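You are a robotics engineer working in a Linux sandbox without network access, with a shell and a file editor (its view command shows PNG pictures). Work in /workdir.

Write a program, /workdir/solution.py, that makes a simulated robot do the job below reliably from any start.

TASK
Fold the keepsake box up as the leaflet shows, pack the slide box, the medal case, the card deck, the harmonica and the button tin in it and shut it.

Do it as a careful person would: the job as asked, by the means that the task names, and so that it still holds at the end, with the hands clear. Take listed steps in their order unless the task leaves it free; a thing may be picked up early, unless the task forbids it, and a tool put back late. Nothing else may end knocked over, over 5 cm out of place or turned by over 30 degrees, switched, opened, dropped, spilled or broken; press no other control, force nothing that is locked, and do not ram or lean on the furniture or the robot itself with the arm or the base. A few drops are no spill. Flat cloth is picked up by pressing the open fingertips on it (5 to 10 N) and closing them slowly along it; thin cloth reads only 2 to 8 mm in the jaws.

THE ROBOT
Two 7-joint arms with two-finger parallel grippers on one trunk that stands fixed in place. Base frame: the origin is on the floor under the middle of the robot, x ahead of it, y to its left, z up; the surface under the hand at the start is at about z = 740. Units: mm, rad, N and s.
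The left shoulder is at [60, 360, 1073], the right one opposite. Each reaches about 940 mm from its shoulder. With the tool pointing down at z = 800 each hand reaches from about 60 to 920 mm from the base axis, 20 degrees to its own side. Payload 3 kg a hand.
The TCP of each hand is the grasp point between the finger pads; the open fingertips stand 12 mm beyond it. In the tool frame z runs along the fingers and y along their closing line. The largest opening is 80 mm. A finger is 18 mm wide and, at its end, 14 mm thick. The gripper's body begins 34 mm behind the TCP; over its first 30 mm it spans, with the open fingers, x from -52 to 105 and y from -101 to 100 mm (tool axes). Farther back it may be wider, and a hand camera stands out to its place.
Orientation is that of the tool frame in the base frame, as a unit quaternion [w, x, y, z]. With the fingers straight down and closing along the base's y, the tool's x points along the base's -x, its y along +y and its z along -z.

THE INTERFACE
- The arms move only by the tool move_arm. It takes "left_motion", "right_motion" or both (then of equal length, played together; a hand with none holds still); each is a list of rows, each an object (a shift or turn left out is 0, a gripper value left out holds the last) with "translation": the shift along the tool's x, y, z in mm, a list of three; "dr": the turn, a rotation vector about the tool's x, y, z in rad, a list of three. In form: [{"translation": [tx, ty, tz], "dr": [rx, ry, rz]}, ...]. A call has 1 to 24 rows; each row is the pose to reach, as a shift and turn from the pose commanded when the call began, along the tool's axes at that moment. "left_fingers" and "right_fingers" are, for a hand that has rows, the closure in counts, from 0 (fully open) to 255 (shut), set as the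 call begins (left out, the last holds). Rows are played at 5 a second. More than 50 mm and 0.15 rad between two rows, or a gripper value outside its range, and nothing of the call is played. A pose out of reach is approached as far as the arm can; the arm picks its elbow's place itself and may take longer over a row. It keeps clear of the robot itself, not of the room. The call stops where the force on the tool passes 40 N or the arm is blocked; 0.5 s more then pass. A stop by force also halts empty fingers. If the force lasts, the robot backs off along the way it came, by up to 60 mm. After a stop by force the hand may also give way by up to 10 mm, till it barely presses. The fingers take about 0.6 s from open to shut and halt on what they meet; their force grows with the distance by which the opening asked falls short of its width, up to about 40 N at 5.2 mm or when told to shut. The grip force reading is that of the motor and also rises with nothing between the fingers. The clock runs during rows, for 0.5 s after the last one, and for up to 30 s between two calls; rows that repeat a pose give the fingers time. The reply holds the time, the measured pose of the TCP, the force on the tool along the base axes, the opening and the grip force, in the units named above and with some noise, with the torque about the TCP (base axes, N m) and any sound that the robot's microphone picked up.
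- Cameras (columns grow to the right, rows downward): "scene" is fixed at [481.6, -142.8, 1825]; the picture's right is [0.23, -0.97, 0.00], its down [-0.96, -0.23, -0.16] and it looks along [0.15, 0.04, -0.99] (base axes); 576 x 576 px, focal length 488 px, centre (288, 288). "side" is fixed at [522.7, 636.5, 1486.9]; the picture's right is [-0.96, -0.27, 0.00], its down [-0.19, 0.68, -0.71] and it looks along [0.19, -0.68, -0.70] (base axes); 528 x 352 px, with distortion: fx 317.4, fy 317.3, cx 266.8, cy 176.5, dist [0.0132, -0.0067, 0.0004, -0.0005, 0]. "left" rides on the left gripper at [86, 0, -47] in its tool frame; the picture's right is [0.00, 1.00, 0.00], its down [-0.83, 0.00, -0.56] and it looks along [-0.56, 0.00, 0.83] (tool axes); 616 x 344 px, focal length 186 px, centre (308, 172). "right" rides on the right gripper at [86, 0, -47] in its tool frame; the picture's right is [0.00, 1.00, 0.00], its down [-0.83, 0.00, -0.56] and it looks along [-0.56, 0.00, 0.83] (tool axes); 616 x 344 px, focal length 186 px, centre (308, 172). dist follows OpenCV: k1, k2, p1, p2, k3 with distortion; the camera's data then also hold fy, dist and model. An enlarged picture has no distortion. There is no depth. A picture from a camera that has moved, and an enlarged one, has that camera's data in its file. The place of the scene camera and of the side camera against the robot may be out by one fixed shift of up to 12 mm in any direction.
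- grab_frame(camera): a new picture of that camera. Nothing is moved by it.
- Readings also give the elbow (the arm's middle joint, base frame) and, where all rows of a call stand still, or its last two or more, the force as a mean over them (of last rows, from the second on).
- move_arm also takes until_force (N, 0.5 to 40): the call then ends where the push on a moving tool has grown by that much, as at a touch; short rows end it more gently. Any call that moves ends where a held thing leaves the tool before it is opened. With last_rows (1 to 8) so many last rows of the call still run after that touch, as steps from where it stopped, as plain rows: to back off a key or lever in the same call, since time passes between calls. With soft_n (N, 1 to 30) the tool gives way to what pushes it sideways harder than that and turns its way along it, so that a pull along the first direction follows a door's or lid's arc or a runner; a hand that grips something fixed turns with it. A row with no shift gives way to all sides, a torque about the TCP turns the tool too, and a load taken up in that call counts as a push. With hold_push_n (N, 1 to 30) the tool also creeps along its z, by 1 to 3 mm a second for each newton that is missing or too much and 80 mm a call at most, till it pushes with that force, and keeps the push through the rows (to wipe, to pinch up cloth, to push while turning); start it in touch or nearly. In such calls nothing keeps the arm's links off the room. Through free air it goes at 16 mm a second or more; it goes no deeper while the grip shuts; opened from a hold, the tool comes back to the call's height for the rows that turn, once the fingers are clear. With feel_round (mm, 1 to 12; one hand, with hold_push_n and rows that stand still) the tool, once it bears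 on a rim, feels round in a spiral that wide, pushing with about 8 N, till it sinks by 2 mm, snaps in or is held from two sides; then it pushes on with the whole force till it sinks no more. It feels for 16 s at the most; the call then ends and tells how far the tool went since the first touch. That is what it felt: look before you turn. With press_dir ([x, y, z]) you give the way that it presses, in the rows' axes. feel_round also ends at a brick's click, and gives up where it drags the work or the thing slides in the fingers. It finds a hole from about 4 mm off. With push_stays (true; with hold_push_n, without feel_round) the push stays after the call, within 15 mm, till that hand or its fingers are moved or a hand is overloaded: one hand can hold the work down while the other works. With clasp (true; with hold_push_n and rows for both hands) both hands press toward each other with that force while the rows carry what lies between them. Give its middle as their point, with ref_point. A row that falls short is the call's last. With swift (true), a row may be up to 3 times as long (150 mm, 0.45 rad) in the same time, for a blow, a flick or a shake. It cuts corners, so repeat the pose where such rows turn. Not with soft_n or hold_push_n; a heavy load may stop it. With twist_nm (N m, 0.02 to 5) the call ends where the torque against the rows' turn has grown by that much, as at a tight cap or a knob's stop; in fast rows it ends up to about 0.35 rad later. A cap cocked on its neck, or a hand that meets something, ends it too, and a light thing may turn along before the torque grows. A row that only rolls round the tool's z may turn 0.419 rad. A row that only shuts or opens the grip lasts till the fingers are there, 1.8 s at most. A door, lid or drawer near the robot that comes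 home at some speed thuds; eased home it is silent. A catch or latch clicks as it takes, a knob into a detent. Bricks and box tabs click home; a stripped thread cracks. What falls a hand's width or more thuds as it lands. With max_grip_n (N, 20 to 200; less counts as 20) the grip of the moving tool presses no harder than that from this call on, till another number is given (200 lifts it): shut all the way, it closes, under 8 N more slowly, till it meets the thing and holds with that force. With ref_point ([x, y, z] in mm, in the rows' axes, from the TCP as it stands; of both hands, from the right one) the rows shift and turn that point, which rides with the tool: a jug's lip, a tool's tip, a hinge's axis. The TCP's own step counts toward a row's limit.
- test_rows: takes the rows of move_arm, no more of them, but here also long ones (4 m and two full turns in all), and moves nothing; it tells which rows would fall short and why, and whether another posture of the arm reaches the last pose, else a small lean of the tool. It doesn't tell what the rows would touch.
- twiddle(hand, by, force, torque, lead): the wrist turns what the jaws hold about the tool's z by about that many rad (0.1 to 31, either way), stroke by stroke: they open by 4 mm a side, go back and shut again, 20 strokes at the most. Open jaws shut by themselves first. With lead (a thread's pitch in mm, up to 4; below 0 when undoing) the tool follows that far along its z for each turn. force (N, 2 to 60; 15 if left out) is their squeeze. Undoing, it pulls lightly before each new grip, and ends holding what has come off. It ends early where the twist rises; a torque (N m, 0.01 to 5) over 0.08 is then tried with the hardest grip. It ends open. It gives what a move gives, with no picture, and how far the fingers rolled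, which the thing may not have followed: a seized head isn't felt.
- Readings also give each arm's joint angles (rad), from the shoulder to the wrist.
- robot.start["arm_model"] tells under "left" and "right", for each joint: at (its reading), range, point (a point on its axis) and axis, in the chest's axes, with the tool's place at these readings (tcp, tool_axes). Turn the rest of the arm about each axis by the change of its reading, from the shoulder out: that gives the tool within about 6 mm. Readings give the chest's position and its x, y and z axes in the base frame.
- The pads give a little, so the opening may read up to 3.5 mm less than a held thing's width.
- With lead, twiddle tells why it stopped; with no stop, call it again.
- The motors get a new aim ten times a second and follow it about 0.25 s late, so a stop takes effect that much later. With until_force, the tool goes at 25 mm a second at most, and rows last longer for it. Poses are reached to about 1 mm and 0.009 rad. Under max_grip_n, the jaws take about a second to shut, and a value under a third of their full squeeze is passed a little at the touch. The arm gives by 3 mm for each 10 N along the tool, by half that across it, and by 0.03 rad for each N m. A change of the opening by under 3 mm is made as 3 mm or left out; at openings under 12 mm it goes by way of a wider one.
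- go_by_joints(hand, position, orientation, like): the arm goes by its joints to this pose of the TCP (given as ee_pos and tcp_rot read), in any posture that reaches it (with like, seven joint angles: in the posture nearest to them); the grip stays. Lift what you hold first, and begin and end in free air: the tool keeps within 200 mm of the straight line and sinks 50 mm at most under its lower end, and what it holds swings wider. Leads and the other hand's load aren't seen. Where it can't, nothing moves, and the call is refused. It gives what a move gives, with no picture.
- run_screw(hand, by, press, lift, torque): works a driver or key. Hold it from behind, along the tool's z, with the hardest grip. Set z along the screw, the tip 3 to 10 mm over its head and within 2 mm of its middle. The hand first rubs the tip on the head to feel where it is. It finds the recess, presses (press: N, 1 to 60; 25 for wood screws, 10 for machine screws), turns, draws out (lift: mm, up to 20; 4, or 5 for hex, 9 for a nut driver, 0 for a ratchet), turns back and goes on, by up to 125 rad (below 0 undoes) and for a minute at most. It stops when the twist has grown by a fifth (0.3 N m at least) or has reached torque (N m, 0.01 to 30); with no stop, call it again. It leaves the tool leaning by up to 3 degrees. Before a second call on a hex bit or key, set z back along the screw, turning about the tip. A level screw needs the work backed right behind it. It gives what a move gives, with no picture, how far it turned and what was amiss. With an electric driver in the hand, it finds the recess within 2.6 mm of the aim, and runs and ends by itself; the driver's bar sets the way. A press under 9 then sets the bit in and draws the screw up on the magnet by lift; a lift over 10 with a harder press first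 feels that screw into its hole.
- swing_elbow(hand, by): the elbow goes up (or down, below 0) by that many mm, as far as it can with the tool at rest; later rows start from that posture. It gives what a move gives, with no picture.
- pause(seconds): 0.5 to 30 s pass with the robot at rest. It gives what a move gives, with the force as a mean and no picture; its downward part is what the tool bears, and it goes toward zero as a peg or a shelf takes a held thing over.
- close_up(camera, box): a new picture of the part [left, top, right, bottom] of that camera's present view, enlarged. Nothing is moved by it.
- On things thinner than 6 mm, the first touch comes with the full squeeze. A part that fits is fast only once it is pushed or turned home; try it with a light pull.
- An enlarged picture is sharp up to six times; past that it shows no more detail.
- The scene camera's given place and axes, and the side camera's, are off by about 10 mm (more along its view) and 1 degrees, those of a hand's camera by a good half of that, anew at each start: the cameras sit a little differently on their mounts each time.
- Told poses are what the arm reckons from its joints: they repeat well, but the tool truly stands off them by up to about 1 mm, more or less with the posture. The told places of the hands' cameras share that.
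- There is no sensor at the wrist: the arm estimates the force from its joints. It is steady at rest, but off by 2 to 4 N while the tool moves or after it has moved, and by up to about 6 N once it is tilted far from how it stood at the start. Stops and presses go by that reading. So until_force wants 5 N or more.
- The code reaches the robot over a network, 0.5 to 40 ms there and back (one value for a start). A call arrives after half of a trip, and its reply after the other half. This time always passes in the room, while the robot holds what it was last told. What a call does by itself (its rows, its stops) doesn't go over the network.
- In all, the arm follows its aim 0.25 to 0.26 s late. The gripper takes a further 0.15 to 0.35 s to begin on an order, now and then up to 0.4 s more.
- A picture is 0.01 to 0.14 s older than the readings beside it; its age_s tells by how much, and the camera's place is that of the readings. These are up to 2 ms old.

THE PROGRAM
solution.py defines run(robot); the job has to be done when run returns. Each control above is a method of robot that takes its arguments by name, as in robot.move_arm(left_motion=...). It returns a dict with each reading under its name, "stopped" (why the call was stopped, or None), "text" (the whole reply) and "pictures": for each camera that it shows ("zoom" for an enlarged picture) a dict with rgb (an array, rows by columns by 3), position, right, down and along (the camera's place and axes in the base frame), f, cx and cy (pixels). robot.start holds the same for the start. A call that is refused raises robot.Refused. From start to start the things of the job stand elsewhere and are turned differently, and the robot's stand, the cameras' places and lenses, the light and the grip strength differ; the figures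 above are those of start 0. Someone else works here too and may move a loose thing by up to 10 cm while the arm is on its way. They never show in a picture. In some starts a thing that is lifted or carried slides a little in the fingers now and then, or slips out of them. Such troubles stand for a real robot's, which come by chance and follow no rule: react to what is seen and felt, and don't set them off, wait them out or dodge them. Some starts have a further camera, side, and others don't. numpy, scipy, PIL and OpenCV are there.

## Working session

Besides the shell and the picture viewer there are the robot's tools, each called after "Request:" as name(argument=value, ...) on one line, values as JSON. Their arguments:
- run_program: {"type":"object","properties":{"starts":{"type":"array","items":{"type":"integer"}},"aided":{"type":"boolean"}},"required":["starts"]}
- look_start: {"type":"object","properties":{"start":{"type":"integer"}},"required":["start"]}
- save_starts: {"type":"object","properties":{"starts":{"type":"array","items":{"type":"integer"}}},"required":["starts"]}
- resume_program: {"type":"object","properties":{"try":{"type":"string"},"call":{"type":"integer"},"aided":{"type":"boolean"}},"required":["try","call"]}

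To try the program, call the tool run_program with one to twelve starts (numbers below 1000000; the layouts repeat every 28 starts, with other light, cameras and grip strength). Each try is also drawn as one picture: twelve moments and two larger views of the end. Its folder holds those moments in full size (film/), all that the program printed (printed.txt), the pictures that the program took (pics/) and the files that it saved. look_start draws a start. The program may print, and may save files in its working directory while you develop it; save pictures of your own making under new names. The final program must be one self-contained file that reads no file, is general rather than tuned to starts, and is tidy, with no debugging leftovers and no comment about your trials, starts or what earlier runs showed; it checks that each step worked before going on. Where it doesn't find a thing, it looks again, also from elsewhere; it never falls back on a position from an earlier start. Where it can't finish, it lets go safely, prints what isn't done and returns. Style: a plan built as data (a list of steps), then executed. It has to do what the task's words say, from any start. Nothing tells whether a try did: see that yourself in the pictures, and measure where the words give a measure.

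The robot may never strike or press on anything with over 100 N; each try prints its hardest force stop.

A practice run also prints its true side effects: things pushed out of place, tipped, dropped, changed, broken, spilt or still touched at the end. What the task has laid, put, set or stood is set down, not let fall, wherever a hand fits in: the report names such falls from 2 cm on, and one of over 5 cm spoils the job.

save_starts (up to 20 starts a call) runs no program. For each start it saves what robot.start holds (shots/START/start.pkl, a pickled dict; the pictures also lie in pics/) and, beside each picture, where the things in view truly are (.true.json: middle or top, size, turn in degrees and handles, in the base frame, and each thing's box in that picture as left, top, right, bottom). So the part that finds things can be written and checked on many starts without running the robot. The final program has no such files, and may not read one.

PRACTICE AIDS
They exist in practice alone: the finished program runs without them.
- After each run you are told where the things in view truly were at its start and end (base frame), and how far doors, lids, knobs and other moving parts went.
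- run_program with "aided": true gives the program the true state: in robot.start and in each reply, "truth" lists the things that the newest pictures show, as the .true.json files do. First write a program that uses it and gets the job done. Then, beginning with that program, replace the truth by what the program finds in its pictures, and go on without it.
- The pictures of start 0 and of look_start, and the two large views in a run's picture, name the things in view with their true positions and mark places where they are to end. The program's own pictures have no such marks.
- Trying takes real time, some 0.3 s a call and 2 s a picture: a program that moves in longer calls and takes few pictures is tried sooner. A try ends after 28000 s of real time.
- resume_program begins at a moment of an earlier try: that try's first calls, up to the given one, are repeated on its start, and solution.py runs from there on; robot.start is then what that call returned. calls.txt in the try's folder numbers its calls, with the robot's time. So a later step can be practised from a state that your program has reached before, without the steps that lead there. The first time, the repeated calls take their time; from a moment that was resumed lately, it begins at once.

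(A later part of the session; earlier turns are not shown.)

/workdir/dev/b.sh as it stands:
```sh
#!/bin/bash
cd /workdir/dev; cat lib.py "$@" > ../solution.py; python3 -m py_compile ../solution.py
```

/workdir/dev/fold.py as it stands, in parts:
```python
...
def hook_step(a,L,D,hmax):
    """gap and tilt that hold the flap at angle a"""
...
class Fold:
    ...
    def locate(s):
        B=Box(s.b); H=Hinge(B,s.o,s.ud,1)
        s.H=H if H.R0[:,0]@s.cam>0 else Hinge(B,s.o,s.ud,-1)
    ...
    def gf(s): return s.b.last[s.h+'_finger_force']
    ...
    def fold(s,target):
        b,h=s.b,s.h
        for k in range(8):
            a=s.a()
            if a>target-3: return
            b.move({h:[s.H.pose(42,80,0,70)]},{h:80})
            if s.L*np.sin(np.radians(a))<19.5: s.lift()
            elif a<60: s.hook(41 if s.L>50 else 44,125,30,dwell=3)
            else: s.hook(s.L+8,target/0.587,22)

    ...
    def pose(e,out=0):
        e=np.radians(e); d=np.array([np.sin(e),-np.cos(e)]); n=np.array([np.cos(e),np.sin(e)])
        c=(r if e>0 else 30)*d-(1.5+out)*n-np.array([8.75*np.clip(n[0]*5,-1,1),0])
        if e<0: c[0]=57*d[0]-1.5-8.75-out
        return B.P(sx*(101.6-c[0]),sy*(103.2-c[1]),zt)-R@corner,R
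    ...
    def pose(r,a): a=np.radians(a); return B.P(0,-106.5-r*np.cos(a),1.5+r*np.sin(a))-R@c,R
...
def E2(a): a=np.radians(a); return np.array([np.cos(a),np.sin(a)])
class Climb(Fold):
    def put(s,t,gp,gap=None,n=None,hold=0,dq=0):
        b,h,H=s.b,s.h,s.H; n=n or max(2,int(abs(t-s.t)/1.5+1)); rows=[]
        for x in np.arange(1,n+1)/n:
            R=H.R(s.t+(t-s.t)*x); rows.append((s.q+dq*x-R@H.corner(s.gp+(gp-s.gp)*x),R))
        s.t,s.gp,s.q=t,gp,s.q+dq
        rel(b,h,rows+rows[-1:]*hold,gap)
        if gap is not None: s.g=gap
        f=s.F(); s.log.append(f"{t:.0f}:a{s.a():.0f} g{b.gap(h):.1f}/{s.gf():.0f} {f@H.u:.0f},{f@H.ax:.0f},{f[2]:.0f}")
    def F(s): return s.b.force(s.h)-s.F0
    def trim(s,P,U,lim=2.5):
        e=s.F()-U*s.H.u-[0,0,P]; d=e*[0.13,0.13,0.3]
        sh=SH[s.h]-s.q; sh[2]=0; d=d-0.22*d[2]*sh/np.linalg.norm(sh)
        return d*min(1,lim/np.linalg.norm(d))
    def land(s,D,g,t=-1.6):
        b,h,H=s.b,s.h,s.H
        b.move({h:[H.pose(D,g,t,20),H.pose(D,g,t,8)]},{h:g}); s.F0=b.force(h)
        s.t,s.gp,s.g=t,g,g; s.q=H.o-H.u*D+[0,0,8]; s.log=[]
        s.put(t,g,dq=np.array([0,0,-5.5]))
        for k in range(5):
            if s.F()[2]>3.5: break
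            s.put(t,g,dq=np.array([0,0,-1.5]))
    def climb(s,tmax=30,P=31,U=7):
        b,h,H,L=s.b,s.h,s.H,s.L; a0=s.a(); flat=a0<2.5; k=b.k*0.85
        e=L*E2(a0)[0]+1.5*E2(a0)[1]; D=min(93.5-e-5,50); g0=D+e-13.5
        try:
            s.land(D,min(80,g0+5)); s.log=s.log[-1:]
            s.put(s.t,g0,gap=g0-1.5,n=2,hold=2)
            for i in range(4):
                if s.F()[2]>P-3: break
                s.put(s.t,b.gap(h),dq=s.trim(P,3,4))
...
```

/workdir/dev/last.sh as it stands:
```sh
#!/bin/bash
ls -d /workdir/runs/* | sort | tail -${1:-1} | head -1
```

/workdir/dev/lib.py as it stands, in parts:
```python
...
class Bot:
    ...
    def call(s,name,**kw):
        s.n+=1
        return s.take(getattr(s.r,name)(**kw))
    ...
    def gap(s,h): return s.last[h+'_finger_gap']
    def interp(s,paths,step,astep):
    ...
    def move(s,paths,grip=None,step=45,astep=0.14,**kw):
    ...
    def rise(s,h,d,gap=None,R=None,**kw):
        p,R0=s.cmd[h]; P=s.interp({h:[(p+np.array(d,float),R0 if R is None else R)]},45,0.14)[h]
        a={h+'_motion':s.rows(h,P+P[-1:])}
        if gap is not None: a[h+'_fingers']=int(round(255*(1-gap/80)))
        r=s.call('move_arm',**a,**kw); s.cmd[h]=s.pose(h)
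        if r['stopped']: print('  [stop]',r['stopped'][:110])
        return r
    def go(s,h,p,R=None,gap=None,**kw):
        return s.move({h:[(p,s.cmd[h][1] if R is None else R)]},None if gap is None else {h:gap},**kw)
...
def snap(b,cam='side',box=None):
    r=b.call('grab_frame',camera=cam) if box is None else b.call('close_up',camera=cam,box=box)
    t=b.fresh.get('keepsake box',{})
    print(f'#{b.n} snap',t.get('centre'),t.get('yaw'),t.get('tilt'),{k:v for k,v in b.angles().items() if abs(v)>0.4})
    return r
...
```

Request:
resume_program(try="061_start10", call=543, aided=true)

```text
start 10: the program ran to its end; ended at 1052 s after 147 calls; force stops 0; side effects: none; picture: runs/065_start10/film.png
truly, at the start (base frame, mm): keepsake box middle [622.0, -43.0, 741.0], turned -4.0 degrees; slide box middle [656.0, 464.0, 750.0], turned 52.0 degrees; keepsake box inside top [622.0, -42.0, 743.0], turned -4.0 degrees; medal case middle [811.0, 419.0, 750.0], turned -10.0 degrees; card deck middle [537.0, -503.0, 749.0], turned -175.0 degrees; harmonica middle [652.0, -360.0, 749.0], turned 114.0 degrees; button tin middle [883.0, -291.0, 750.0], turned -138.0 degrees; keepsake box inner wall middle [607.0, -232.0, 741.0], turned to 0.0 degrees (shut 90.0, open 0.0); keepsake box left front ear middle [485.0, -166.0, 741.0], turned to -0.0 degrees (shut 90.0, open 0.0); keepsake box wall top middle [610.0, -204.0, 741.0], turned to -0.0 degrees (shut 90.0, open 0.0); keepsake box left back ear middle [505.0, 97.0, 741.0], turned to 0.0 degrees (shut 90.0, open 0.0); keepsake box back wall middle [632.0, 88.0, 741.0], turned to -0.0 degrees (shut 90.0, open 0.0); keepsake box front wall middle [612.0, -175.0, 741.0], turned to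 -0.0 degrees (shut 90.0, open 0.0); keepsake box left lid wing middle [524.0, 227.0, 741.0], turned to 0.0 degrees (shut 90.0, open 0.0); keepsake box lid middle [641.0, 215.0, 741.0], turned to 0.0 degrees (shut 90.0, open 0.0); keepsake box left side middle [495.0, -34.0, 741.0], turned to 0.0 degrees (shut 90.0, open 0.0)
truly, at the end (base frame, mm): keepsake box middle [631.0, -12.0, 742.0], turned -2.0 degrees; slide box middle [656.0, 464.0, 750.0], turned 52.0 degrees; keepsake box inside top [631.0, -10.0, 743.0], turned -2.0 degrees; medal case middle [811.0, 419.0, 750.0], turned -10.0 degrees; card deck middle [537.0, -503.0, 749.0], turned -175.0 degrees; harmonica middle [652.0, -360.0, 749.0], turned 114.0 degrees; button tin middle [883.0, -291.0, 750.0], turned -138.0 degrees; keepsake box lid flap middle [644.0, 366.0, 753.0], turned to 31.8 degrees (shut 90.0, open 0.0); keepsake box left lid wing middle [530.0, 255.0, 757.0], turned to 51.1 degrees (shut 90.0, open 0.0); keepsake box wall top middle [627.0, -115.0, 793.0], turned to 86.7 degrees (shut 90.0, open 0.0); keepsake box front wall middle [627.0, -119.0, 767.0], turned to 89.4 degrees (shut 90.0, open 0.0); keepsake box inner wall middle [627.0, -112.0, 768.0], turned to 92.5 degrees (shut 90.0, open 0.0); keepsake box lid middle [640.0, 247.0, 741.0], turned to 0.0 degrees (shut 90.0, open 0.0); keepsake box right lid wing middle [755.0, 247.0, 751.0], turned to 26.9 degrees (shut 90.0, open 0.0); keepsake box left side middle [529.0, -8.0, 767.0], turned to 89.2 degrees (shut 90.0, open 0.0); keepsake box left back ear middle [561.0, 95.0, 767.0], turned to 88.3 degrees (shut 90.0, open 0.0)
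truly, parts that move: keepsake box inner wall turns from 90 (shut) to 0 (open) degrees: 0 at the start, 0 to 92.5 on the way, 92.5 at the end; keepsake box left front ear turns from 90 (shut) to 0 (open) degrees: -0 at the start, -0 to -0 on the way, -0 at the end; keepsake box wall top turns from 90 (shut) to 0 (open) degrees: -0 at the start, -0 to 86.9 on the way, 86.7 at the end; keepsake box left back ear turns from 90 (shut) to 0 (open) degrees: 0 at the start, 0 to 88.4 on the way, 88.3 at the end; keepsake box back wall turns from 90 (shut) to 0 (open) degrees: -0 at the start, -0.1 to -0 on the way, -0 at the end; keepsake box front wall turns from 90 (shut) to 0 (open) degrees: -0 at the start, -0 to 89.4 on the way, 89.4 at the end; keepsake box left lid wing turns from 90 (shut) to 0 (open) degrees: 0 at the start, 0 to 88.9 on the way, 51.1 at the end; keepsake box lid turns from 90 (shut) to 0 (open) degrees: 0 at the start, 0 to 0.1 on the way, 0 at the end
.1/22 7,2,27 |10:a17 g71.3/20 10,-2,31 |14:a25 g70.5/13 11,1,29 |18:a32 g69.4/10 10,3,32 |22:a40 g67.5/6 10,-0,34 |24:a44 g66.4/3 9,1,32 |24:a45 g65.6/11 8,1,34 |28:a53 g63.5/5 8,-1,33 |28:a54 g62.6/10 7,0,35 |30:a59 g61.0/6 7,1,31 |30:a32 g61.3/0 7,3,26
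  rest 31.9 [632.0, -10.0, 742.0]
right lid wing -2:a0 g79.9/0 -1,1,4 |-2:a0 g74.0/0 2,1,3 |-2:a0 g74.0/1 2,-1,10 |-2:a0 g74.0/0 2,0,16 |-2:a0 g74.0/0 -3,-1,24 |-2:a0 g74.0/1 1,0,25 |-2:a0 g73.7/7 2,-0,28 |2:a4 g73.4/6 7,-1,26 |2:a5 g73.2/14 7,0,29 |6:a12 g72.9/13 10,-0,28 |6:a11 g72.6/24 9,0,29 |10:a18 g72.1/22 9,1,30 |14:a27 g71.0/14 9,1,31 |18:a34 g69.4/10 8,-0,31 |22:a43 g67.5/5 6,-0,31 |22:a44 g66.7/12 6,-2,32 |26:a52 g64.3/7 7,-0,34 |28:a57 g62.9/3 6,1,31 |28:a26 g55.6/0 2,0,30 |28:a26 g54.0/0 9,-0,33 |28:a26 g54.3/0 4,-4,30
  rest 26.2 [626.0, -10.0, 742.0]
right lid wing -2:a26 g79.9/0 1,-1,6 |-2:a26 g73.7/0 2,-1,6 |-2:a26 g73.4/0 3,-0,10 |-2:a26 g73.2/0 2,-1,17 |-2:a26 g73.2/0 3,-1,23 |-2:a26 g73.2/0 0,-1,27 |-2:a26 g72.6/6 1,-2,29 |2:a32 g69.4/0 7,1,26 |2:a34 g66.2/0 6,0,29 |2:a36 g65.3/0 10,-0,29 |2:a32 g68.0/0 8,-0,27
  rest 27.0 [619.0, -10.0, 742.0]
left lid wing -2:a0 g79.7/0 1,0,5 |-2:a0 g74.5/2 2,-0,5 |-2:a0 g74.5/2 6,2,15 |-2:a0 g74.5/2 5,1,24 |-2:a0 g74.5/2 3,0,28 |-2:a0 g74.5/10 4,1,31 |2:a3 g74.2/8 5,0,26 |2:a3 g73.4/14 10,0,30 |6:a10 g73.2/13 9,-1,26 |10:a16 g72.6/12 11,1,30 |14:a24 g71.6/10 11,1,31 |18:a30 g70.5/7 7,1,27 |18:a30 g70.2/13 8,-1,32 |22:a14 g62.1/0 1,-1,28 |22:a14 g60.2/0 9,1,34 |22:a14 g55.4/0 4,-0,30 |22:a14 g55.6/0 9,-0,29
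  rest 13.6 [619.0, -9.0, 742.0]
left lid wing -2:a14 g79.9/0 1,1,6 |-2:a13 g73.2/0 2,-0,6 |-2:a13 g73.2/1 7,1,16 |-2:a13 g73.2/1 7,1,26 |-2:a13 g73.2/1 5,2,27 |-2:a13 g73.2/1 5,-0,29 |-2:a13 g73.2/8 3,1,31 |2:a16 g72.6/6 7,-0,26 |2:a16 g72.6/11 8,0,28 |6:a23 g71.8/10 7,1,30 |10:a29 g70.7/8 12,1,30 |10:a30 g70.5/14 9,2,29 |14:a37 g69.1/10 7,-2,30 |18:a46 g67.2/5 8,1,32 |18:a46 g66.4/12 6,-1,32 |22:a56 g63.7/6 8,0,31 |23:a59 g62.6/3 8,1,32 |23:a60 g61.8/7 7,1,32 |25:a64 g60.2/4 6,-2,30 |25:a68 g58.3/8 6,-2,31 |27:a72 g56.4/3 9,1,33 |27:a74 g55.4/7 6,1,31 |28:a78 g53.7/3 7,1,32 |28:a80 g52.4/6 6,1,32 |30:a82 g51.3/3 7,1,32 |30:a84 g49.7/8 4,-1,32 |30:a87 g48.6/5 7,1,34 |30:a89 g47.0/8 4,-2,30 |30:a51 g47.5/0 8,-2,23
  rest 51.1 [631.0, -12.0, 742.0]
#147 snap [631.0, -12.0, 742.0] -2.0 0 {'lid flap': 31.8, 'left lid wing': 51.1, 'wall top': 86.7, 'front wall': 89.4, 'inner wall': 92.5, 'right lid wing': 26.9, 'left side': 89.2, 'left back ear': 88.3}
```

```bash
cd /workdir
python3 - <<'E'
s=open('/workdir/dev/fold.py').read()
s=s[:s.index('    def climb(s')]
s=s.replace("""/{s.gf():.0f} {f@H.u:.0f},{f@H.ax:.0f},{f[2]:.0f}")""","""/{s.N():.0f}"+(f" {f@H.u:.0f},{f[2]:.0f}" if s.verbose else ''))""")
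s+='''    verbose=False
    def N(s):
        e=E2(s.t); f=s.F(); return s.b.k*(s.b.gap(s.h)-s.g)+(f@s.H.u*e[0]+f[2]*e[1])/2
    def leave(s):
        b,h=s.b,s.h
        print(s.name,' |'.join(s.log))
        b.cmd[h]=b.pose(h); b.rise(h,[0,0,10]); b.rise(h,[0,0,35],gap=80); s.locate(); print('  rest',s.a(),b.truth['keepsake box']['centre'])
    def climb(s,tmax=30,P=31,U=7):
        b,h,H,L=s.b,s.h,s.H,s.L; a0=s.a(); flat=a0<2.5; k=b.k*0.85
        e=L*E2(a0)[0]+1.5*E2(a0)[1]; D=min(93.5-e-5,50); g0=D+e-13.5
        try:
            s.land(D,min(80,g0+5))
            s.put(s.t,g0,gap=g0-2.5,n=2,hold=2)
            for i in range(4):
                if s.F()[2]>P-4: break
                s.put(s.t,b.gap(h),dq=s.trim(P,3,4))
            s.log=s.log[-1:]
            if s.N()<7: s.put(s.t,b.gap(h),gap=s.g-3,hold=1,dq=s.trim(P,3))
            s.put(2,b.gap(h),dq=s.trim(P,U))
            D=b.gap(h)+13.5-e; c=np.clip(L*E2(a0)[1]-3,-1,16)
            w=lambda t:D*E2(t)[0]+np.sqrt(max(L*L-(c+1.5+D*E2(t)[1])**2,0))
            lo=lambda t:np.interp(t,[6,14,20],[13,10,7] if flat else [9,7,6])
            miss=0
            for i in range(30):
                if s.t>=tmax: break
                if s.N()<lo(s.t)+1.5:
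                    s.put(s.t,b.gap(h)-0.5,gap=s.g-3,hold=1,dq=s.trim(P,U))
                    miss=miss+1 if s.N()<2.5 else 0
                    if miss>1 or b.gap(h)<45: break
                    continue
                dw=(s.N()-lo(s.t+2))/k; t=s.t+1
                while t<min(tmax,s.t+4) and w(s.t)-w(t+0.5)<dw: t+=0.5
                s.put(t,b.gap(h)-(w(s.t)-w(t)),dq=s.trim(P,U))
            b.call('pause',seconds=4)
            s.put(s.t,b.gap(h),gap=b.gap(h)+6,n=3,dq=s.trim(P-8,0))
        except Fail: s.log.append('STOP')
        s.leave()
    def sweep(s,amax,D,hmax,P=16):
        b,h,H,L=s.b,s.h,s.H,s.L; a0=s.a()
        g,t=hook_step(a0,L,D,hmax); t=max(t-4,-1)
        try:
            s.land(D,min(80,g+10),t); s.put(t,s.gp,dq=s.trim(P,0,4)); s.log=[]
            n=int(np.ceil((amax-a0)/12))
            for a in a0+(amax-a0)*np.arange(1,n+1)/n:
                g,t=hook_step(a,L,D,hmax); s.put(t,g,gap=g+(P*E2(t)[1]/2-4)/b.k,n=3,dq=s.trim(P,1)); s.log[-1]=f'({a:.0f})'+s.log[-1]
            b.call('pause',seconds=4)
            for k in (0.85,0.7,0.55):
                g,_=hook_step(amax*k,L,D,hmax); s.put(t,g+3,gap=g+5,n=3,dq=s.trim(P-5,0))
        except Fail: s.log.append('STOP')
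        s.leave()
    def fold(s,target):
        b,h,L=s.b,s.h,s.L
        for k in range(6):
            a=s.a()
            if a>target-3: return
            b.move({h:[s.H.pose(45,80,0,70)]},{h:80})
            if L*E2(a)[1]<21: s.climb()
            elif L*E2(a)[0]>32: s.sweep(120,min(50,86-L*E2(a)[0]),30)
            else: s.sweep(target/0.587,L+10,22)
'''
open('/workdir/dev/fold.py','w').write(s)
E
cat > dev/e22.py <<'E'
def run(robot):
    b=Bot(robot); b.k=2.5; h='left'
    b.go('right',[550,-330,950]); b.rise(h,[0,0,110]); b.call('grab_frame',camera='scene')
    for name,cam,am in (('right lid wing',[0,1,0],94),('left lid wing',[0,1,0],94),('lid flap',[-1,0,0],98)):
      F=Climb(b,h,name,cam)
      b.move({h:[F.H.pose(45,80,0,110)]},{h:80}); b.call('grab_frame',camera=h);F.locate()
      F.fold(am)
      b.rise(h,[0,0,60],gap=80)
    b.go(h,[500,420,950]); snap(b,'scene')
E
dev/b.sh fold.py e22.py
```

```text
(no output)
```

Request:
resume_program(try="061_start10", call=543, aided=true)

```text
start 10: the program ran to its end; ended at 1243 s after 349 calls; force stops 6, the hardest at 45 N; side effects: none; picture: runs/066_start10/film.png
truly, at the start (base frame, mm): keepsake box middle [622.0, -43.0, 741.0], turned -4.0 degrees; slide box middle [656.0, 464.0, 750.0], turned 52.0 degrees; keepsake box inside top [622.0, -42.0, 743.0], turned -4.0 degrees; medal case middle [811.0, 419.0, 750.0], turned -10.0 degrees; card deck middle [537.0, -503.0, 749.0], turned -175.0 degrees; harmonica middle [652.0, -360.0, 749.0], turned 114.0 degrees; button tin middle [883.0, -291.0, 750.0], turned -138.0 degrees; keepsake box inner wall middle [607.0, -232.0, 741.0], turned to 0.0 degrees (shut 90.0, open 0.0); keepsake box left front ear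 middle [485.0, -166.0, 741.0], turned to -0.0 degrees (shut 90.0, open 0.0); keepsake box wall top middle [610.0, -204.0, 741.0], turned to -0.0 degrees (shut 90.0, open 0.0); keepsake box left back ear middle [505.0, 97.0, 741.0], turned to 0.0 degrees (shut 90.0, open 0.0); keepsake box back wall middle [632.0, 88.0, 741.0], turned to -0.0 degrees (shut 90.0, open 0.0); keepsake box front wall middle [612.0, -175.0, 741.0], turned to -0.0 degrees (shut 90.0, open 0.0); keepsake box left lid wing middle [524.0, 227.0, 741.0], turned to 0.0 degrees (shut 90.0, open 0.0); keepsake box lid middle [641.0, 215.0, 741.0], turned to 0.0 degrees (shut 90.0, open 0.0); keepsake box left side middle [495.0, -34.0, 741.0], turned to 0.0 degrees (shut 90.0, open 0.0)
truly, at the end (base frame, mm): keepsake box middle [627.0, -16.0, 742.0], turned 2.0 degrees; slide box middle [656.0, 464.0, 750.0], turned 52.0 degrees; keepsake box inside top [627.0, -14.0, 743.0], turned 2.0 degrees; medal case middle [811.0, 419.0, 750.0], turned -10.0 degrees; card deck middle [537.0, -503.0, 749.0], turned -175.0 degrees; harmonica middle [652.0, -360.0, 749.0], turned 114.0 degrees; button tin middle [883.0, -291.0, 750.0], turned -138.0 degrees; keepsake box lid flap middle [611.0, 342.0, 763.0], turned to 95.9 degrees (shut 90.0, open 0.0); keepsake box left lid wing middle [502.0, 242.0, 754.0], turned to 38.0 degrees (shut 90.0, open 0.0); keepsake box wall top middle [631.0, -119.0, 793.0], turned to 86.6 degrees (shut 90.0, open 0.0); keepsake box front wall middle [631.0, -122.0, 767.0], turned to 89.4 degrees (shut 90.0, open 0.0); keepsake box inner wall middle [631.0, -115.0, 768.0], turned to 92.6 degrees (shut 90.0, open 0.0); keepsake box lid middle [615.0, 243.0, 741.0], turned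 to 0.0 degrees (shut 90.0, open 0.0); keepsake box right lid wing middle [712.0, 251.0, 762.0], turned to 91.8 degrees (shut 90.0, open 0.0); keepsake box left side middle [525.0, -20.0, 767.0], turned to 89.2 degrees (shut 90.0, open 0.0); keepsake box left back ear middle [549.0, 85.0, 767.0], turned to 88.2 degrees (shut 90.0, open 0.0)
truly, parts that move: keepsake box inner wall turns from 90 (shut) to 0 (open) degrees: 0 at the start, 0 to 92.6 on the way, 92.6 at the end; keepsake box left front ear turns from 90 (shut) to 0 (open) degrees: -0 at the start, -0 to -0 on the way, -0 at the end; keepsake box wall top turns from 90 (shut) to 0 (open) degrees: -0 at the start, -0 to 86.9 on the way, 86.6 at the end; keepsake box left back ear turns from 90 (shut) to 0 (open) degrees: 0 at the start, 0 to 88.4 on the way, 88.2 at the end; keepsake box back wall turns from 90 (shut) to 0 (open) degrees: -0 at the start, -0.1 to -0 on the way, -0 at the end; keepsake box front wall turns from 90 (shut) to 0 (open) degrees: -0 at the start, -0 to 89.4 on the way, 89.4 at the end; keepsake box left lid wing turns from 90 (shut) to 0 (open) degrees: 0 at the start, 0 to 68.6 on the way, 38 at the end; keepsake box lid turns from 90 (shut) to 0 (open) degrees: 0 at the start, 0 to 0.1 on the way, 0 at the end
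TOP
  rest 16.8 [617.0, -8.0, 742.0]
stop stopped in row 2 (left hand): the force on the tool passed i
left lid wing -2:a17 g73.2/4 |-2:a17 g73.2/11 |2:a20 g72.6/13 |6:a27 g71.6/12 |10:a34 g70.5/10 |STOP
  rest 17.2 [620.0, -8.0, 742.0]
stop stopped in row 3 (left hand): the force on the tool passed i
left lid wing -2:a17 g73.4/5 |-2:a17 g73.4/11 |2:a20 g72.9/11 |4:a24 g72.4/13 |8:a32 g71.0/11 |11:a36 g70.2/8 |11:a37 g69.9/16 |15:a45 g68.0/12 |STOP
  rest 20.8 [623.0, -9.0, 742.0]
stop stopped in row 2 (left hand): the force on the tool passed i
left lid wing -2:a21 g72.9/3 |-2:a21 g72.9/10 |2:a24 g72.1/11 |5:a29 g71.0/10 |5:a30 g70.7/16 |9:a37 g69.4/13 |13:a45 g67.5/11 |STOP
  rest 21.3 [626.0, -9.0, 742.0]
left lid wing -2:a21 g72.9/4 |-2:a21 g72.9/11 |2:a25 g71.8/8 |2:a24 g71.8/18 |6:a31 g70.5/16 |10:a39 g68.9/13 |14:a46 g67.2/10 |16:a49 g66.4/8 |16:a50 g65.9/14 |20:a59 g63.2/8 |20:a60 g62.6/8 |22:a62 g62.1/5 |22:a62 g62.1/14 |25:a67 g60.5/11 |26:a67 g60.8/12 |28:a69 g60.5/11 |30:a68 g60.8/11 |30:a61 g64.0/2
  rest 38.1 [626.0, -9.0, 742.0]
lid flap -2:a0 g73.2/3 |-2:a0 g73.2/11 |2:a3 g72.9/12 |2:a3 g72.9/20 |6:a9 g72.4/20 |10:a17 g71.8/19 |14:a24 g71.0/20 |18:a31 g69.7/18 |22:a39 g67.8/14 |26:a17 g62.6/0 |26:a17 g62.4/9 |27:a17 g62.4/8 |27:a17 g57.8/1 |27:a17 g56.4/8 |27:a17 g51.0/-1 |27:a17 g50.0/7 |27:a17 g50.2/15 |30:a17 g49.4/14 |30:a17 g51.6/0
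  rest 16.9 [626.0, -12.0, 742.0]
lid flap -2:a17 g72.6/2 |-2:a17 g72.6/9 |2:a21 g71.8/9 |2:a21 g71.6/17 |6:a28 g70.5/16 |10:a35 g69.1/14 |14:a43 g67.5/11 |17:a49 g65.9/8 |18:a51 g65.3/6 |18:a52 g64.5/11 |20:a57 g62.9/9 |22:a61 g61.8/6 |22:a61 g61.6/12 |25:a67 g59.7/9 |26:a67 g59.7/8 |27:a68 g59.7/8 |28:a69 g59.4/8 |29:a69 g59.4/8 |30:a70 g59.1/8 |30:a39 g62.1/1
  rest 39.1 [624.0, -14.0, 742.0]
lid flap (51)7:a51 g61.0/1 |(62)11:a61 g57.5/2 |(74)15:a72 g52.9/3 |(85)18:a84 g47.2/2 |(97)31:a94 g48.6/5 |(108)31:a108 g38.6/4 |(120)31:a120 g29.4/3 |31:a93 g48.6/0 |31:a84 g53.2/0 |31:a69 g61.6/1
  rest 68.6 [625.0, -16.0, 742.0]
lid flap (80)16:a81 g52.1/2 |(90)23:a90 g51.6/8 |(101)23:a103 g41.6/1 |(112)23:a113 g35.1/5 |(123)23:a122 g32.1/7 |(134)23:a133 g27.5/5 |(145)23:a143 g23.2/7 |(156)23:a157 g15.9/5 |(167)23:a162 g10.5/15 |23:a126 g30.0/2 |23:a106 g38.6/-1 |23:a96 g54.8/-0
  rest 95.9 [627.0, -16.0, 742.0]
#349 snap [627.0, -16.0, 742.0] 2.0 0 {'lid flap': 95.9, 'left lid wing': 38.0, 'wall top': 86.6, 'front wall': 89.4, 'inner wall': 92.6, 'right lid wing': 91.8, 'left side': 89.2, 'left back ear': 88.2}
```

```bash
cd /workdir; cat $(dev/last.sh)/printed.txt | head -12
```

```text
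stop stopped in row 3 (left hand): the force on the tool passed i
right lid wing -2:a0 g72.4/-0 |-2:a0 g72.4/8 |2:a4 g71.8/10 |2:a5 g71.8/18 |6:a12 g71.3/18 |10:a18 g70.7/18 |14:a26 g69.9/17 |18:a8 g64.3/2 |18:a8 g63.5/9 |STOP
  rest 8.3 [632.0, -8.0, 742.0]
right lid wing -2:a8 g73.4/2 |-2:a8 g73.4/12 |2:a13 g72.9/13 |6:a20 g72.1/12 |10:a27 g71.3/12 |14:a11 g67.8/0 |14:a11 g67.0/7 |14:a11 g61.8/-0 |14:a11 g60.2/6 |14:a11 g55.1/-0 |14:a11 g54.3/7 |14:a11 g49.4/-0 |14:a11 g48.3/7 |14:a11 g43.2/0 |14:a11 g46.7/0
  rest 11.3 [626.0, -8.0, 742.0]
stop stopped in row 3 (left hand): the force on the tool passed i
right lid wing -2:a11 g73.2/2 |-2:a11 g72.9/9 |2:a16 g72.4/11 |6:a24 g71.6/11 |10:a30 g70.5/9 |10:a30 g70.2/16 |14:a38 g68.6/14 |STOP
  rest 18.3 [623.0, -8.0, 742.0]
right lid wing -2:a18 g72.1/1 |-2:a18 g72.1/8 |2:a24 g71.3/8 |2:a24 g71.0/16 |6:a32 g69.9/14 |10:a39 g68.3/12 |14:a45 g67.0/10 |16:a49 g65.9/7 |16:a50 g65.6/13 |20:a59 g62.6/6 |20:a59 g62.1/12 |22:a67 g59.4/6 |22:a68 g58.6/11 |25:a74 g56.2/6 |25:a74 g56.2/14 |28:a80 g53.2/7 |28:a87 g49.4/3 |28:a87 g49.4/14 |30:a89 g48.9/13 |30:a85 g51.0/2
  rest 50.7 [616.0, -7.0, 741.0]
right lid wing (62)11:a62 g61.0/1 |(73)14:a72 g56.2/1 |(84)17:a81 g51.6/3 |(94)23:a93 g48.1/4 |(105)23:a104 g40.5/5 |(116)23:a113 g34.8/5 |(127)23:a119 g31.9/9 |(138)23:a130 g27.8/9 |(149)23:a143 g22.4/8 |(160)23:a158 g14.0/6 |23:a118 g31.6/0 |23:a101 g41.6/1 |23:a92 g55.1/1
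  rest 92.0 [614.0, -8.0, 742.0]
```

```bash
cd /workdir
python3 - <<'E'
s=open('/workdir/dev/fold.py').read()
a=s.index('    def climb(s'); z=s.index('    def sweep(s')
s=s[:a]+'''    def squeeze(s,N,**kw):
        b,h=s.b,s.h; g=b.gap(h); more=(N-s.N())/b.k+g-s.g
        s.put(s.t,g-0.4,gap=g-max(3.1,more),hold=1,**kw)
    def climb(s,tmax=30,P=27,U=6):
        b,h,H,L=s.b,s.h,s.H,s.L; a0=s.a(); flat=a0<2.5; k=b.k*0.85
        e=L*E2(a0)[0]+1.5*E2(a0)[1]; D=min(93.5-e-5,50); g0=D+e-13.5; c=L*E2(a0)[1]
        try:
            s.land(D,min(80,g0+5))
            s.put(s.t,g0,gap=g0-2.5,n=2,hold=2)
            for i in range(4):
                if s.F()[2]>P-4: break
                s.put(s.t,b.gap(h),dq=s.trim(P,3,4))
            s.log=s.log[-1:]
            s.squeeze(10,dq=s.trim(P,3))
            s.put(2,b.gap(h),dq=s.trim(P,U))
            D=b.gap(h)+13.5-e; c=np.clip(c-3,-1,16)
            w=lambda t:D*E2(t)[0]+np.sqrt(max(L*L-(c+1.5+D*E2(t)[1])**2,0))
            lo=lambda t:np.interp(t,[6,14,22],[14,12,6] if c<7 else [11,9,4])
            for i in range(30):
                if s.t>=tmax or b.gap(h)<48: break
                if s.N()<lo(s.t)+1.5:
                    s.squeeze(lo(s.t)+5,dq=s.trim(P,U))
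                    if s.N()<3:
                        if c<9: break
                        continue
                dw=(s.N()-lo(s.t+2))/k; t=s.t+1
                while t<min(tmax,s.t+3) and w(s.t)-w(t+0.5)<dw: t+=0.5
                s.put(t,b.gap(h)-(w(s.t)-w(t)),dq=s.trim(P,U),n=3)
                if s.N()<2.5 and c<9: break
            if s.N()>=2.5 or c>=9: b.call('pause',seconds=4)
            s.put(s.t,b.gap(h),gap=b.gap(h)+6,n=3,dq=s.trim(P-8,0))
        except Fail: s.log.append('STOP')
        s.leave()
'''+s[z:]
s=s.replace("for k in range(6):\n            a=s.a()\n            if a>target-3","for k in range(8):\n            a=s.a()\n            if a>target-3")
open('/workdir/dev/fold.py','w').write(s)
E
cat > dev/e23.py <<'E'
def run(robot):
    b=Bot(robot); b.k=2.5; Climb.verbose=True
    b.go('left',[500,420,950]); b.go('right',[500,-420,950]); b.call('grab_frame',camera='scene')
    for name,cam,h in (('right side',[0,-1,0],'right'),('left side',[0,-1,0],'right'),('right lid wing',[0,1,0],'left'),('left lid wing',[0,1,0],'left')):
      F=Climb(b,h,name,cam)
      b.move({h:[F.H.pose(45,80,0,110)]},{h:80}); b.call('grab_frame',camera=h);F.locate()
      F.fold(33)
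      b.rise(h,[0,0,60],gap=80)
      if name=='left side': b.go('right',[500,-420,950])
E
dev/b.sh fold.py e23.py
```

```text
(no output)
```

Request:
run_program(starts=[5,3], aided=true)

```text
start 5: the program ran to its end; ended at 356 s after 264 calls; force stops 1, the hardest at 40 N; side effects: none; picture: runs/067_start5/film.png
truly, at the start (base frame, mm): keepsake box middle [604.0, -97.0, 741.0], turned -6.0 degrees; slide box middle [520.0, 317.0, 750.0], turned -32.0 degrees; keepsake box inside top [604.0, -95.0, 743.0], turned -6.0 degrees; medal case middle [684.0, 371.0, 750.0], turned -71.0 degrees; card deck middle [502.0, -373.0, 749.0], turned -84.0 degrees; harmonica middle [858.0, -383.0, 749.0], turned 59.0 degrees; button tin middle [606.0, -476.0, 750.0], turned -9.0 degrees; keepsake box left front ear middle [464.0, -216.0, 741.0], turned to -0.0 degrees (shut 90.0, open 0.0); keepsake box wall top middle [588.0, -257.0, 741.0], turned to -0.0 degrees (shut 90.0, open 0.0); keepsake box inner wall middle [585.0, -285.0, 741.0], turned to 0.0 degrees (shut 90.0, open 0.0); keepsake box front wall middle [591.0, -228.0, 741.0], turned to -0.0 degrees (shut 90.0, open 0.0); keepsake box left side middle [477.0, -84.0, 741.0], turned to 0.0 degrees (shut 90.0, open 0.0); keepsake box left back ear middle [490.0, 47.0, 741.0], turned to 0.0 degrees (shut 90.0, open 0.0); keepsake box left lid wing middle [512.0, 176.0, 741.0], turned to 0.0 degrees (shut 90.0, open 0.0); keepsake box back wall middle [616.0, 35.0, 741.0], turned to -0.0 degrees (shut 90.0, open 0.0); keepsake box lid middle [629.0, 161.0, 741.0], turned to 0.0 degrees (shut 90.0, open 0.0)
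truly, at the end (base frame, mm): keepsake box middle [582.0, -99.0, 742.0], turned -6.0 degrees; slide box middle [492.0, 327.0, 750.0], turned -26.0 degrees; keepsake box inside top [583.0, -97.0, 743.0], turned -6.0 degrees; medal case middle [684.0, 371.0, 750.0], turned -71.0 degrees; card deck middle [502.0, -373.0, 749.0], turned -84.0 degrees; harmonica middle [858.0, -383.0, 749.0], turned 59.0 degrees; button tin middle [606.0, -476.0, 750.0], turned -9.0 degrees; keepsake box left lid wing middle [500.0, 175.0, 755.0], turned to 41.5 degrees (shut 90.0, open 0.0); keepsake box left back ear middle [487.0, 45.0, 765.0], turned to -0.2 degrees (shut 90.0, open 0.0); keepsake box lid middle [612.0, 159.0, 741.0], turned to 0.0 degrees (shut 90.0, open 0.0); keepsake box back wall middle [597.0, 33.0, 741.0], turned to 0.0 degrees (shut 90.0, open 0.0); keepsake box lid flap middle [625.0, 281.0, 742.0], turned to 0.1 degrees (shut 90.0, open 0.0); keepsake box right lid wing middle [719.0, 150.0, 758.0], turned to 56.7 degrees (shut 90.0, open 0.0); keepsake box inner wall middle [561.0, -287.0, 742.0], turned to 0.0 degrees (shut 90.0, open 0.0); keepsake box left side middle [472.0, -86.0, 765.0], turned to 67.9 degrees (shut 90.0, open 0.0); keepsake box right back ear middle [719.0, 19.0, 756.0], turned to 0.0 degrees (shut 90.0, open 0.0)
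truly, parts that move: keepsake box left front ear turns from 90 (shut) to 0 (open) degrees: -0 at the start, -0.2 to -0 on the way, -0.2 at the end; keepsake box wall top turns from 90 (shut) to 0 (open) degrees: -0 at the start, -0 to -0 on the way, 0 at the end; keepsake box inner wall turns from 90 (shut) to 0 (open) degrees: 0 at the start, 0 to 0 on the way, 0 at the end; keepsake box front wall turns from 90 (shut) to 0 (open) degrees: -0 at the start, -0 to 0.1 on the way, 0.1 at the end; keepsake box left side turns from 90 (shut) to 0 (open) degrees: 0 at the start, 0 to 119.8 on the way, 67.9 at the end; keepsake box left back ear turns from 90 (shut) to 0 (open) degrees: 0 at the start, -0.2 to 0.1 on the way, -0.2 at the end; keepsake box left lid wing turns from 90 (shut) to 0 (open) degrees: 0 at the start, 0 to 73.9 on the way, 41.5 at the end; keepsake box back wall turns from 90 (shut) to 0 (open) degrees: -0 at the start, -0.1 to -0 on the way, 0 at the end
,26 |2:a26 g68.0/1 5,27 |2:a29 g63.1/2 3,25 |2:a32 g58.1/4 3,25 |3:a35 g57.0/5 11,30 |3:a38 g53.6/5 6,26 |4:a40 g52.8/6 11,28 |4:a44 g49.8/6 5,28 |5:a46 g49.0/5 8,26 |5:a50 g46.7/8 4,24 |6:a51 g46.4/10 9,28 |STOP
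  rest 27.3 [598.0, -97.0, 742.0]
left side (39)7:a39 g64.6/3 3,10 |(50)13:a49 g61.2/2 2,9 |(62)18:a61 g56.6/2 3,16 |(74)24:a74 g51.7/3 4,15 |(85)29:a86 g45.6/0 -0,17 |(97)31:a99 g37.6/3 5,19 |(108)31:a110 g29.3/4 4,20 |(120)31:a120 g22.0/5 3,16 |31:a94 g39.9/2 -4,13 |31:a81 g52.4/1 -2,10 |31:a70 g60.4/1 -0,11
  rest 68.3 [599.0, -98.0, 742.0]
right lid wing -2:a0 g72.2/-1 -0,24 |-2:a0 g71.8/11 4,24 |2:a5 g71.4/13 8,24 |2:a6 g71.4/19 8,25 |5:a10 g71.1/19 8,25 |8:a15 g70.7/19 9,25 |11:a20 g70.3/18 9,24 |14:a26 g69.5/16 6,26 |17:a32 g68.8/15 6,27 |20:a38 g67.3/12 7,27 |23:a14 g63.1/0 2,29 |23:a14 g66.5/1 5,26
  rest 14.3 [593.0, -97.0, 742.0]
right lid wing -2:a14 g73.0/1 1,24 |-2:a14 g72.6/11 4,26 |2:a20 g71.8/11 6,25 |2:a20 g71.8/16 6,26 |5:a26 g71.1/16 8,26 |8:a31 g70.3/14 7,26 |11:a37 g69.2/12 7,25 |13:a40 g68.4/10 8,25 |13:a41 g68.0/13 7,26 |16:a47 g66.5/10 7,27 |18:a22 g63.1/-1 1,26 |18:a22 g67.3/1 3,26
  rest 21.9 [588.0, -97.0, 742.0]
right lid wing -2:a21 g73.0/3 3,24 |-2:a21 g73.0/9 2,27 |2:a27 g71.8/9 5,24 |2:a28 g71.4/14 4,26 |5:a34 g70.3/14 8,25 |8:a40 g69.2/12 7,24 |8:a40 g69.2/15 6,27 |11:a46 g67.6/13 9,25 |14:a50 g66.5/11 10,27 |16:a54 g65.7/9 8,28 |16:a55 g65.0/12 4,29 |18:a60 g62.7/7 7,26 |18:a62 g61.9/12 5,28 |21:a69 g59.7/8 6,27 |22:a72 g58.5/5 6,27 |22:a74 g57.0/10 2,28 |25:a80 g54.3/6 6,27 |26:a82 g53.6/5 8,27 |26:a86 g50.5/7 2,29 |27:a88 g49.4/6 7,27 |28:a91 g48.3/4 8,26 |28:a96 g44.8/6 2,27 |29:a99 g43.3/6 9,27 |29:a76 g47.9/6 7,26
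  rest 56.8 [575.0, -96.0, 742.0]
left lid wing -2:a0 g73.3/4 5,27 |-2:a0 g73.3/10 6,27 |2:a3 g73.0/10 6,20 |2:a3 g72.6/19 8,26 |5:a8 g72.2/18 7,24 |8:a12 g71.8/18 7,24 |11:a18 g71.4/18 8,26 |14:a23 g70.7/18 9,26 |17:a29 g69.9/16 8,26 |20:a35 g68.8/15 9,29 |23:a14 g64.2/-1 2,24 |23:a14 g68.0/1 3,25
  rest 14.5 [577.0, -97.0, 742.0]
left lid wing -2:a14 g73.0/4 6,23 |-2:a14 g73.0/11 7,26 |2:a19 g71.8/9 7,21 |2:a18 g71.8/17 8,23 |5:a23 g71.4/16 7,25 |8:a28 g70.7/16 10,27 |11:a34 g69.5/12 6,24 |13:a37 g68.8/11 8,26 |16:a42 g67.6/9 8,26 |16:a43 g67.3/14 7,26 |18:a48 g66.1/12 7,28 |22:a55 g63.8/7 7,29 |23:a57 g63.5/5 6,26 |23:a58 g62.3/12 4,28 |26:a65 g60.4/9 7,29 |28:a70 g58.5/6 8,29 |30:a70 g58.5/4 5,25 |30:a72 g57.0/13 4,29 |30:a74 g56.2/11 4,28 |30:a42 g58.9/0 6,24
  rest 41.5 [582.0, -99.0, 742.0]

start 3: the program ran to its end; ended at 469 s after 361 calls; force stops 1, the hardest at 47 N; side effects: none; picture: runs/067_start3/film.png
truly, at the start (base frame, mm): keepsake box middle [671.0, 14.0, 741.0], turned -13.0 degrees; slide box middle [556.0, 502.0, 750.0], turned 146.0 degrees; keepsake box inside top [671.0, 16.0, 743.0], turned -13.0 degrees; medal case middle [727.0, 562.0, 750.0], turned -13.0 degrees; card deck middle [598.0, -293.0, 749.0], turned -10.0 degrees; harmonica middle [734.0, -314.0, 749.0], turned 112.0 degrees; button tin middle [853.0, -152.0, 750.0], turned -177.0 degrees; keepsake box left front ear middle [518.0, -87.0, 741.0], turned to -0.0 degrees (shut 90.0, open 0.0); keepsake box inner wall middle [629.0, -171.0, 741.0], turned to 0.0 degrees (shut 90.0, open 0.0); keepsake box wall top middle [635.0, -143.0, 741.0], turned to -0.0 degrees (shut 90.0, open 0.0); keepsake box front wall middle [642.0, -115.0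, 741.0], turned to -0.0 degrees (shut 90.0, open 0.0); keepsake box left lid wing middle [615.0, 296.0, 741.0], turned to 0.0 degrees (shut 90.0, open 0.0); keepsake box left side middle [547.0, 42.0, 741.0], turned to 0.0 degrees (shut 90.0, open 0.0); keepsake box lid middle [728.0, 267.0, 741.0], turned to 0.0 degrees (shut 90.0, open 0.0); keepsake box left back ear middle [576.0, 171.0, 741.0], turned to 0.0 degrees (shut 90.0, open 0.0); keepsake box lid flap middle [755.0, 387.0, 741.0], turned to 0.0 degrees (shut 90.0, open 0.0)
truly, at the end (base frame, mm): keepsake box middle [604.0, 21.0, 742.0], turned -15.0 degrees; slide box middle [556.0, 502.0, 750.0], turned 146.0 degrees; keepsake box inside top [604.0, 23.0, 743.0], turned -15.0 degrees; medal case middle [727.0, 562.0, 750.0], turned -13.0 degrees; card deck middle [598.0, -293.0, 749.0], turned -10.0 degrees; harmonica middle [734.0, -314.0, 749.0], turned 112.0 degrees; button tin middle [853.0, -152.0, 750.0], turned -177.0 degrees; keepsake box left lid wing middle [561.0, 305.0, 752.0], turned to 32.3 degrees (shut 90.0, open 0.0); keepsake box left back ear middle [531.0, 177.0, 765.0], turned to 0.0 degrees (shut 90.0, open 0.0); keepsake box lid middle [671.0, 272.0, 741.0], turned to 0.0 degrees (shut 90.0, open 0.0); keepsake box back wall middle [638.0, 149.0, 742.0], turned to -0.0 degrees (shut 90.0, open 0.0); keepsake box lid flap middle [702.0, 390.0, 742.0], turned to 0.1 degrees (shut 90.0, open 0.0); keepsake box right lid wing middle [773.0, 248.0, 760.0], turned to 68.2 degrees (shut 90.0, open 0.0); keepsake box right back ear middle [745.0, 120.0, 765.0], turned to 0.0 degrees (shut 90.0, open 0.0); keepsake box left side middle [497.0, 50.0, 765.0], turned to 68.2 degrees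 (shut 90.0, open 0.0); keepsake box right side middle [711.0, -7.0, 765.0], turned to 68.2 degrees (shut 90.0, open 0.0)
truly, parts that move: keepsake box left front ear turns from 90 (shut) to 0 (open) degrees: -0 at the start, -0 to -0 on the way, 0 at the end; keepsake box inner wall turns from 90 (shut) to 0 (open) degrees: 0 at the start, 0 to 0 on the way, -0 at the end; keepsake box wall top turns from 90 (shut) to 0 (open) degrees: -0 at the start, -0 to -0 on the way, -0 at the end; keepsake box front wall turns from 90 (shut) to 0 (open) degrees: -0 at the start, -0 to 0.1 on the way, 0 at the end; keepsake box left lid wing turns from 90 (shut) to 0 (open) degrees: 0 at the start, 0 to 59.2 on the way, 32.3 at the end; keepsake box left side turns from 90 (shut) to 0 (open) degrees: 0 at the start, 0 to 120.4 on the way, 68.2 at the end; keepsake box lid turns from 90 (shut) to 0 (open) degrees: 0 at the start, 0 to 0.1 on the way, 0 at the end; keepsake box left back ear turns from 90 (shut) to 0 (open) degrees: 0 at the start, 0 to 0 on the way, 0 at the end
ing -2:a0 g72.1/-1 1,24 |-2:a0 g71.7/11 5,25 |2:a5 g71.6/14 10,24 |2:a5 g71.6/19 10,24 |5:a10 g71.2/16 4,27 |8:a14 g70.9/18 9,25 |11:a20 g70.4/16 6,25 |14:a25 g69.5/16 8,26 |17:a31 g68.7/14 7,26 |20:a10 g65.1/3 2,29 |20:a10 g60.9/2 0,28 |20:a10 g64.9/3 8,24
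  rest 9.9 [606.0, 22.0, 742.0]
right lid wing -2:a10 g72.4/1 4,23 |-2:a10 g72.2/9 2,25 |2:a16 g71.6/11 8,24 |2:a16 g71.2/17 6,26 |5:a22 g70.7/19 10,25 |8:a26 g70.0/17 9,24 |11:a32 g69.0/14 7,25 |11:a32 g68.9/17 6,26 |14:a38 g67.7/15 6,28 |17:a44 g66.3/11 5,26 |17:a45 g66.0/16 9,25 |20:a50 g64.6/13 9,26 |23:a55 g63.2/10 9,28 |26:a57 g62.7/9 8,28 |27:a57 g62.7/8 5,28 |28:a57 g62.7/8 5,27 |29:a58 g62.7/9 6,26 |30:a30 g61.5/5 4,28 |30:a30 g64.6/1 2,27
  rest 29.8 [601.0, 23.0, 742.0]
right lid wing (41)4:a41 g63.6/2 4,9 |(52)8:a51 g60.2/-0 1,10 |(64)12:a61 g56.8/3 3,11 |(75)16:a73 g51.3/0 2,13 |(86)19:a85 g46.1/1 1,16 |(97)31:a94 g47.4/5 1,18 |(109)31:a107 g37.7/4 2,17 |(120)31:a119 g29.1/4 1,18 |31:a92 g48.3/2 -4,17 |31:a83 g53.6/2 -3,13 |31:a69 g60.9/-1 -5,13
  rest 68.3 [598.0, 23.0, 742.0]
left lid wing -2:a0 g73.1/4 6,23 |-2:a0 g72.9/9 5,25 |2:a3 g72.4/10 8,20 |2:a3 g72.4/20 9,24 |5:a7 g72.2/19 7,23 |8:a12 g71.7/19 9,23 |11:a17 g71.2/19 10,27 |14:a22 g70.7/19 10,28 |17:a6 g65.5/1 0,24 |17:a6 g69.0/2 10,26
  rest 5.9 [599.0, 22.0, 742.0]
stop stopped in row 3 (left hand): the force on the tool passed i
left lid wing -2:a6 g72.8/3 5,24 |-2:a6 g72.8/10 6,26 |2:a10 g72.2/10 7,20 |2:a11 g71.7/19 9,25 |5:a16 g71.4/19 9,25 |8:a18 g71.2/19 8,25 |11:a23 g70.6/16 5,24 |14:a28 g69.9/17 9,27 |17:a34 g68.7/14 7,27 |20:a40 g67.3/11 8,25 |STOP
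  rest 18.0 [602.0, 22.0, 742.0]
left lid wing -2:a18 g72.9/4 6,26 |-2:a18 g72.9/10 6,27 |2:a22 g72.1/8 3,21 |2:a22 g71.6/18 9,27 |5:a28 g70.7/16 8,28 |8:a33 g69.7/14 9,25 |11:a39 g68.5/11 6,25 |11:a40 g68.3/14 6,28 |14:a45 g67.0/12 8,25 |17:a22 g63.8/2 2,23 |17:a22 g60.4/2 -1,24 |17:a22 g55.9/3 1,28 |17:a22 g51.3/1 2,28 |17:a22 g46.6/2 4,30 |17:a22 g50.8/3 8,27
  rest 21.5 [604.0, 22.0, 742.0]
left lid wing -2:a21 g72.8/5 9,25 |-2:a21 g72.4/9 5,24 |2:a25 g71.6/9 8,20 |2:a25 g71.6/17 10,25 |5:a30 g70.6/15 9,26 |8:a36 g69.5/12 7,24 |8:a36 g69.5/16 8,26 |11:a42 g68.2/13 6,26 |14:a46 g67.0/11 8,25 |15:a49 g66.5/11 10,28 |17:a51 g66.0/9 7,26 |18:a53 g65.6/8 7,27 |20:a54 g65.5/9 8,27 |22:a56 g64.9/8 7,29 |24:a56 g65.3/9 7,26 |25:a57 g65.1/8 6,27 |26:a58 g64.8/7 5,27 |28:a58 g64.8/8 6,28 |28:a58 g64.8/9 8,30 |30:a59 g64.4/9 8,30 |30:a32 g67.8/2 6,25
  rest 32.3 [604.0, 21.0, 742.0]
```

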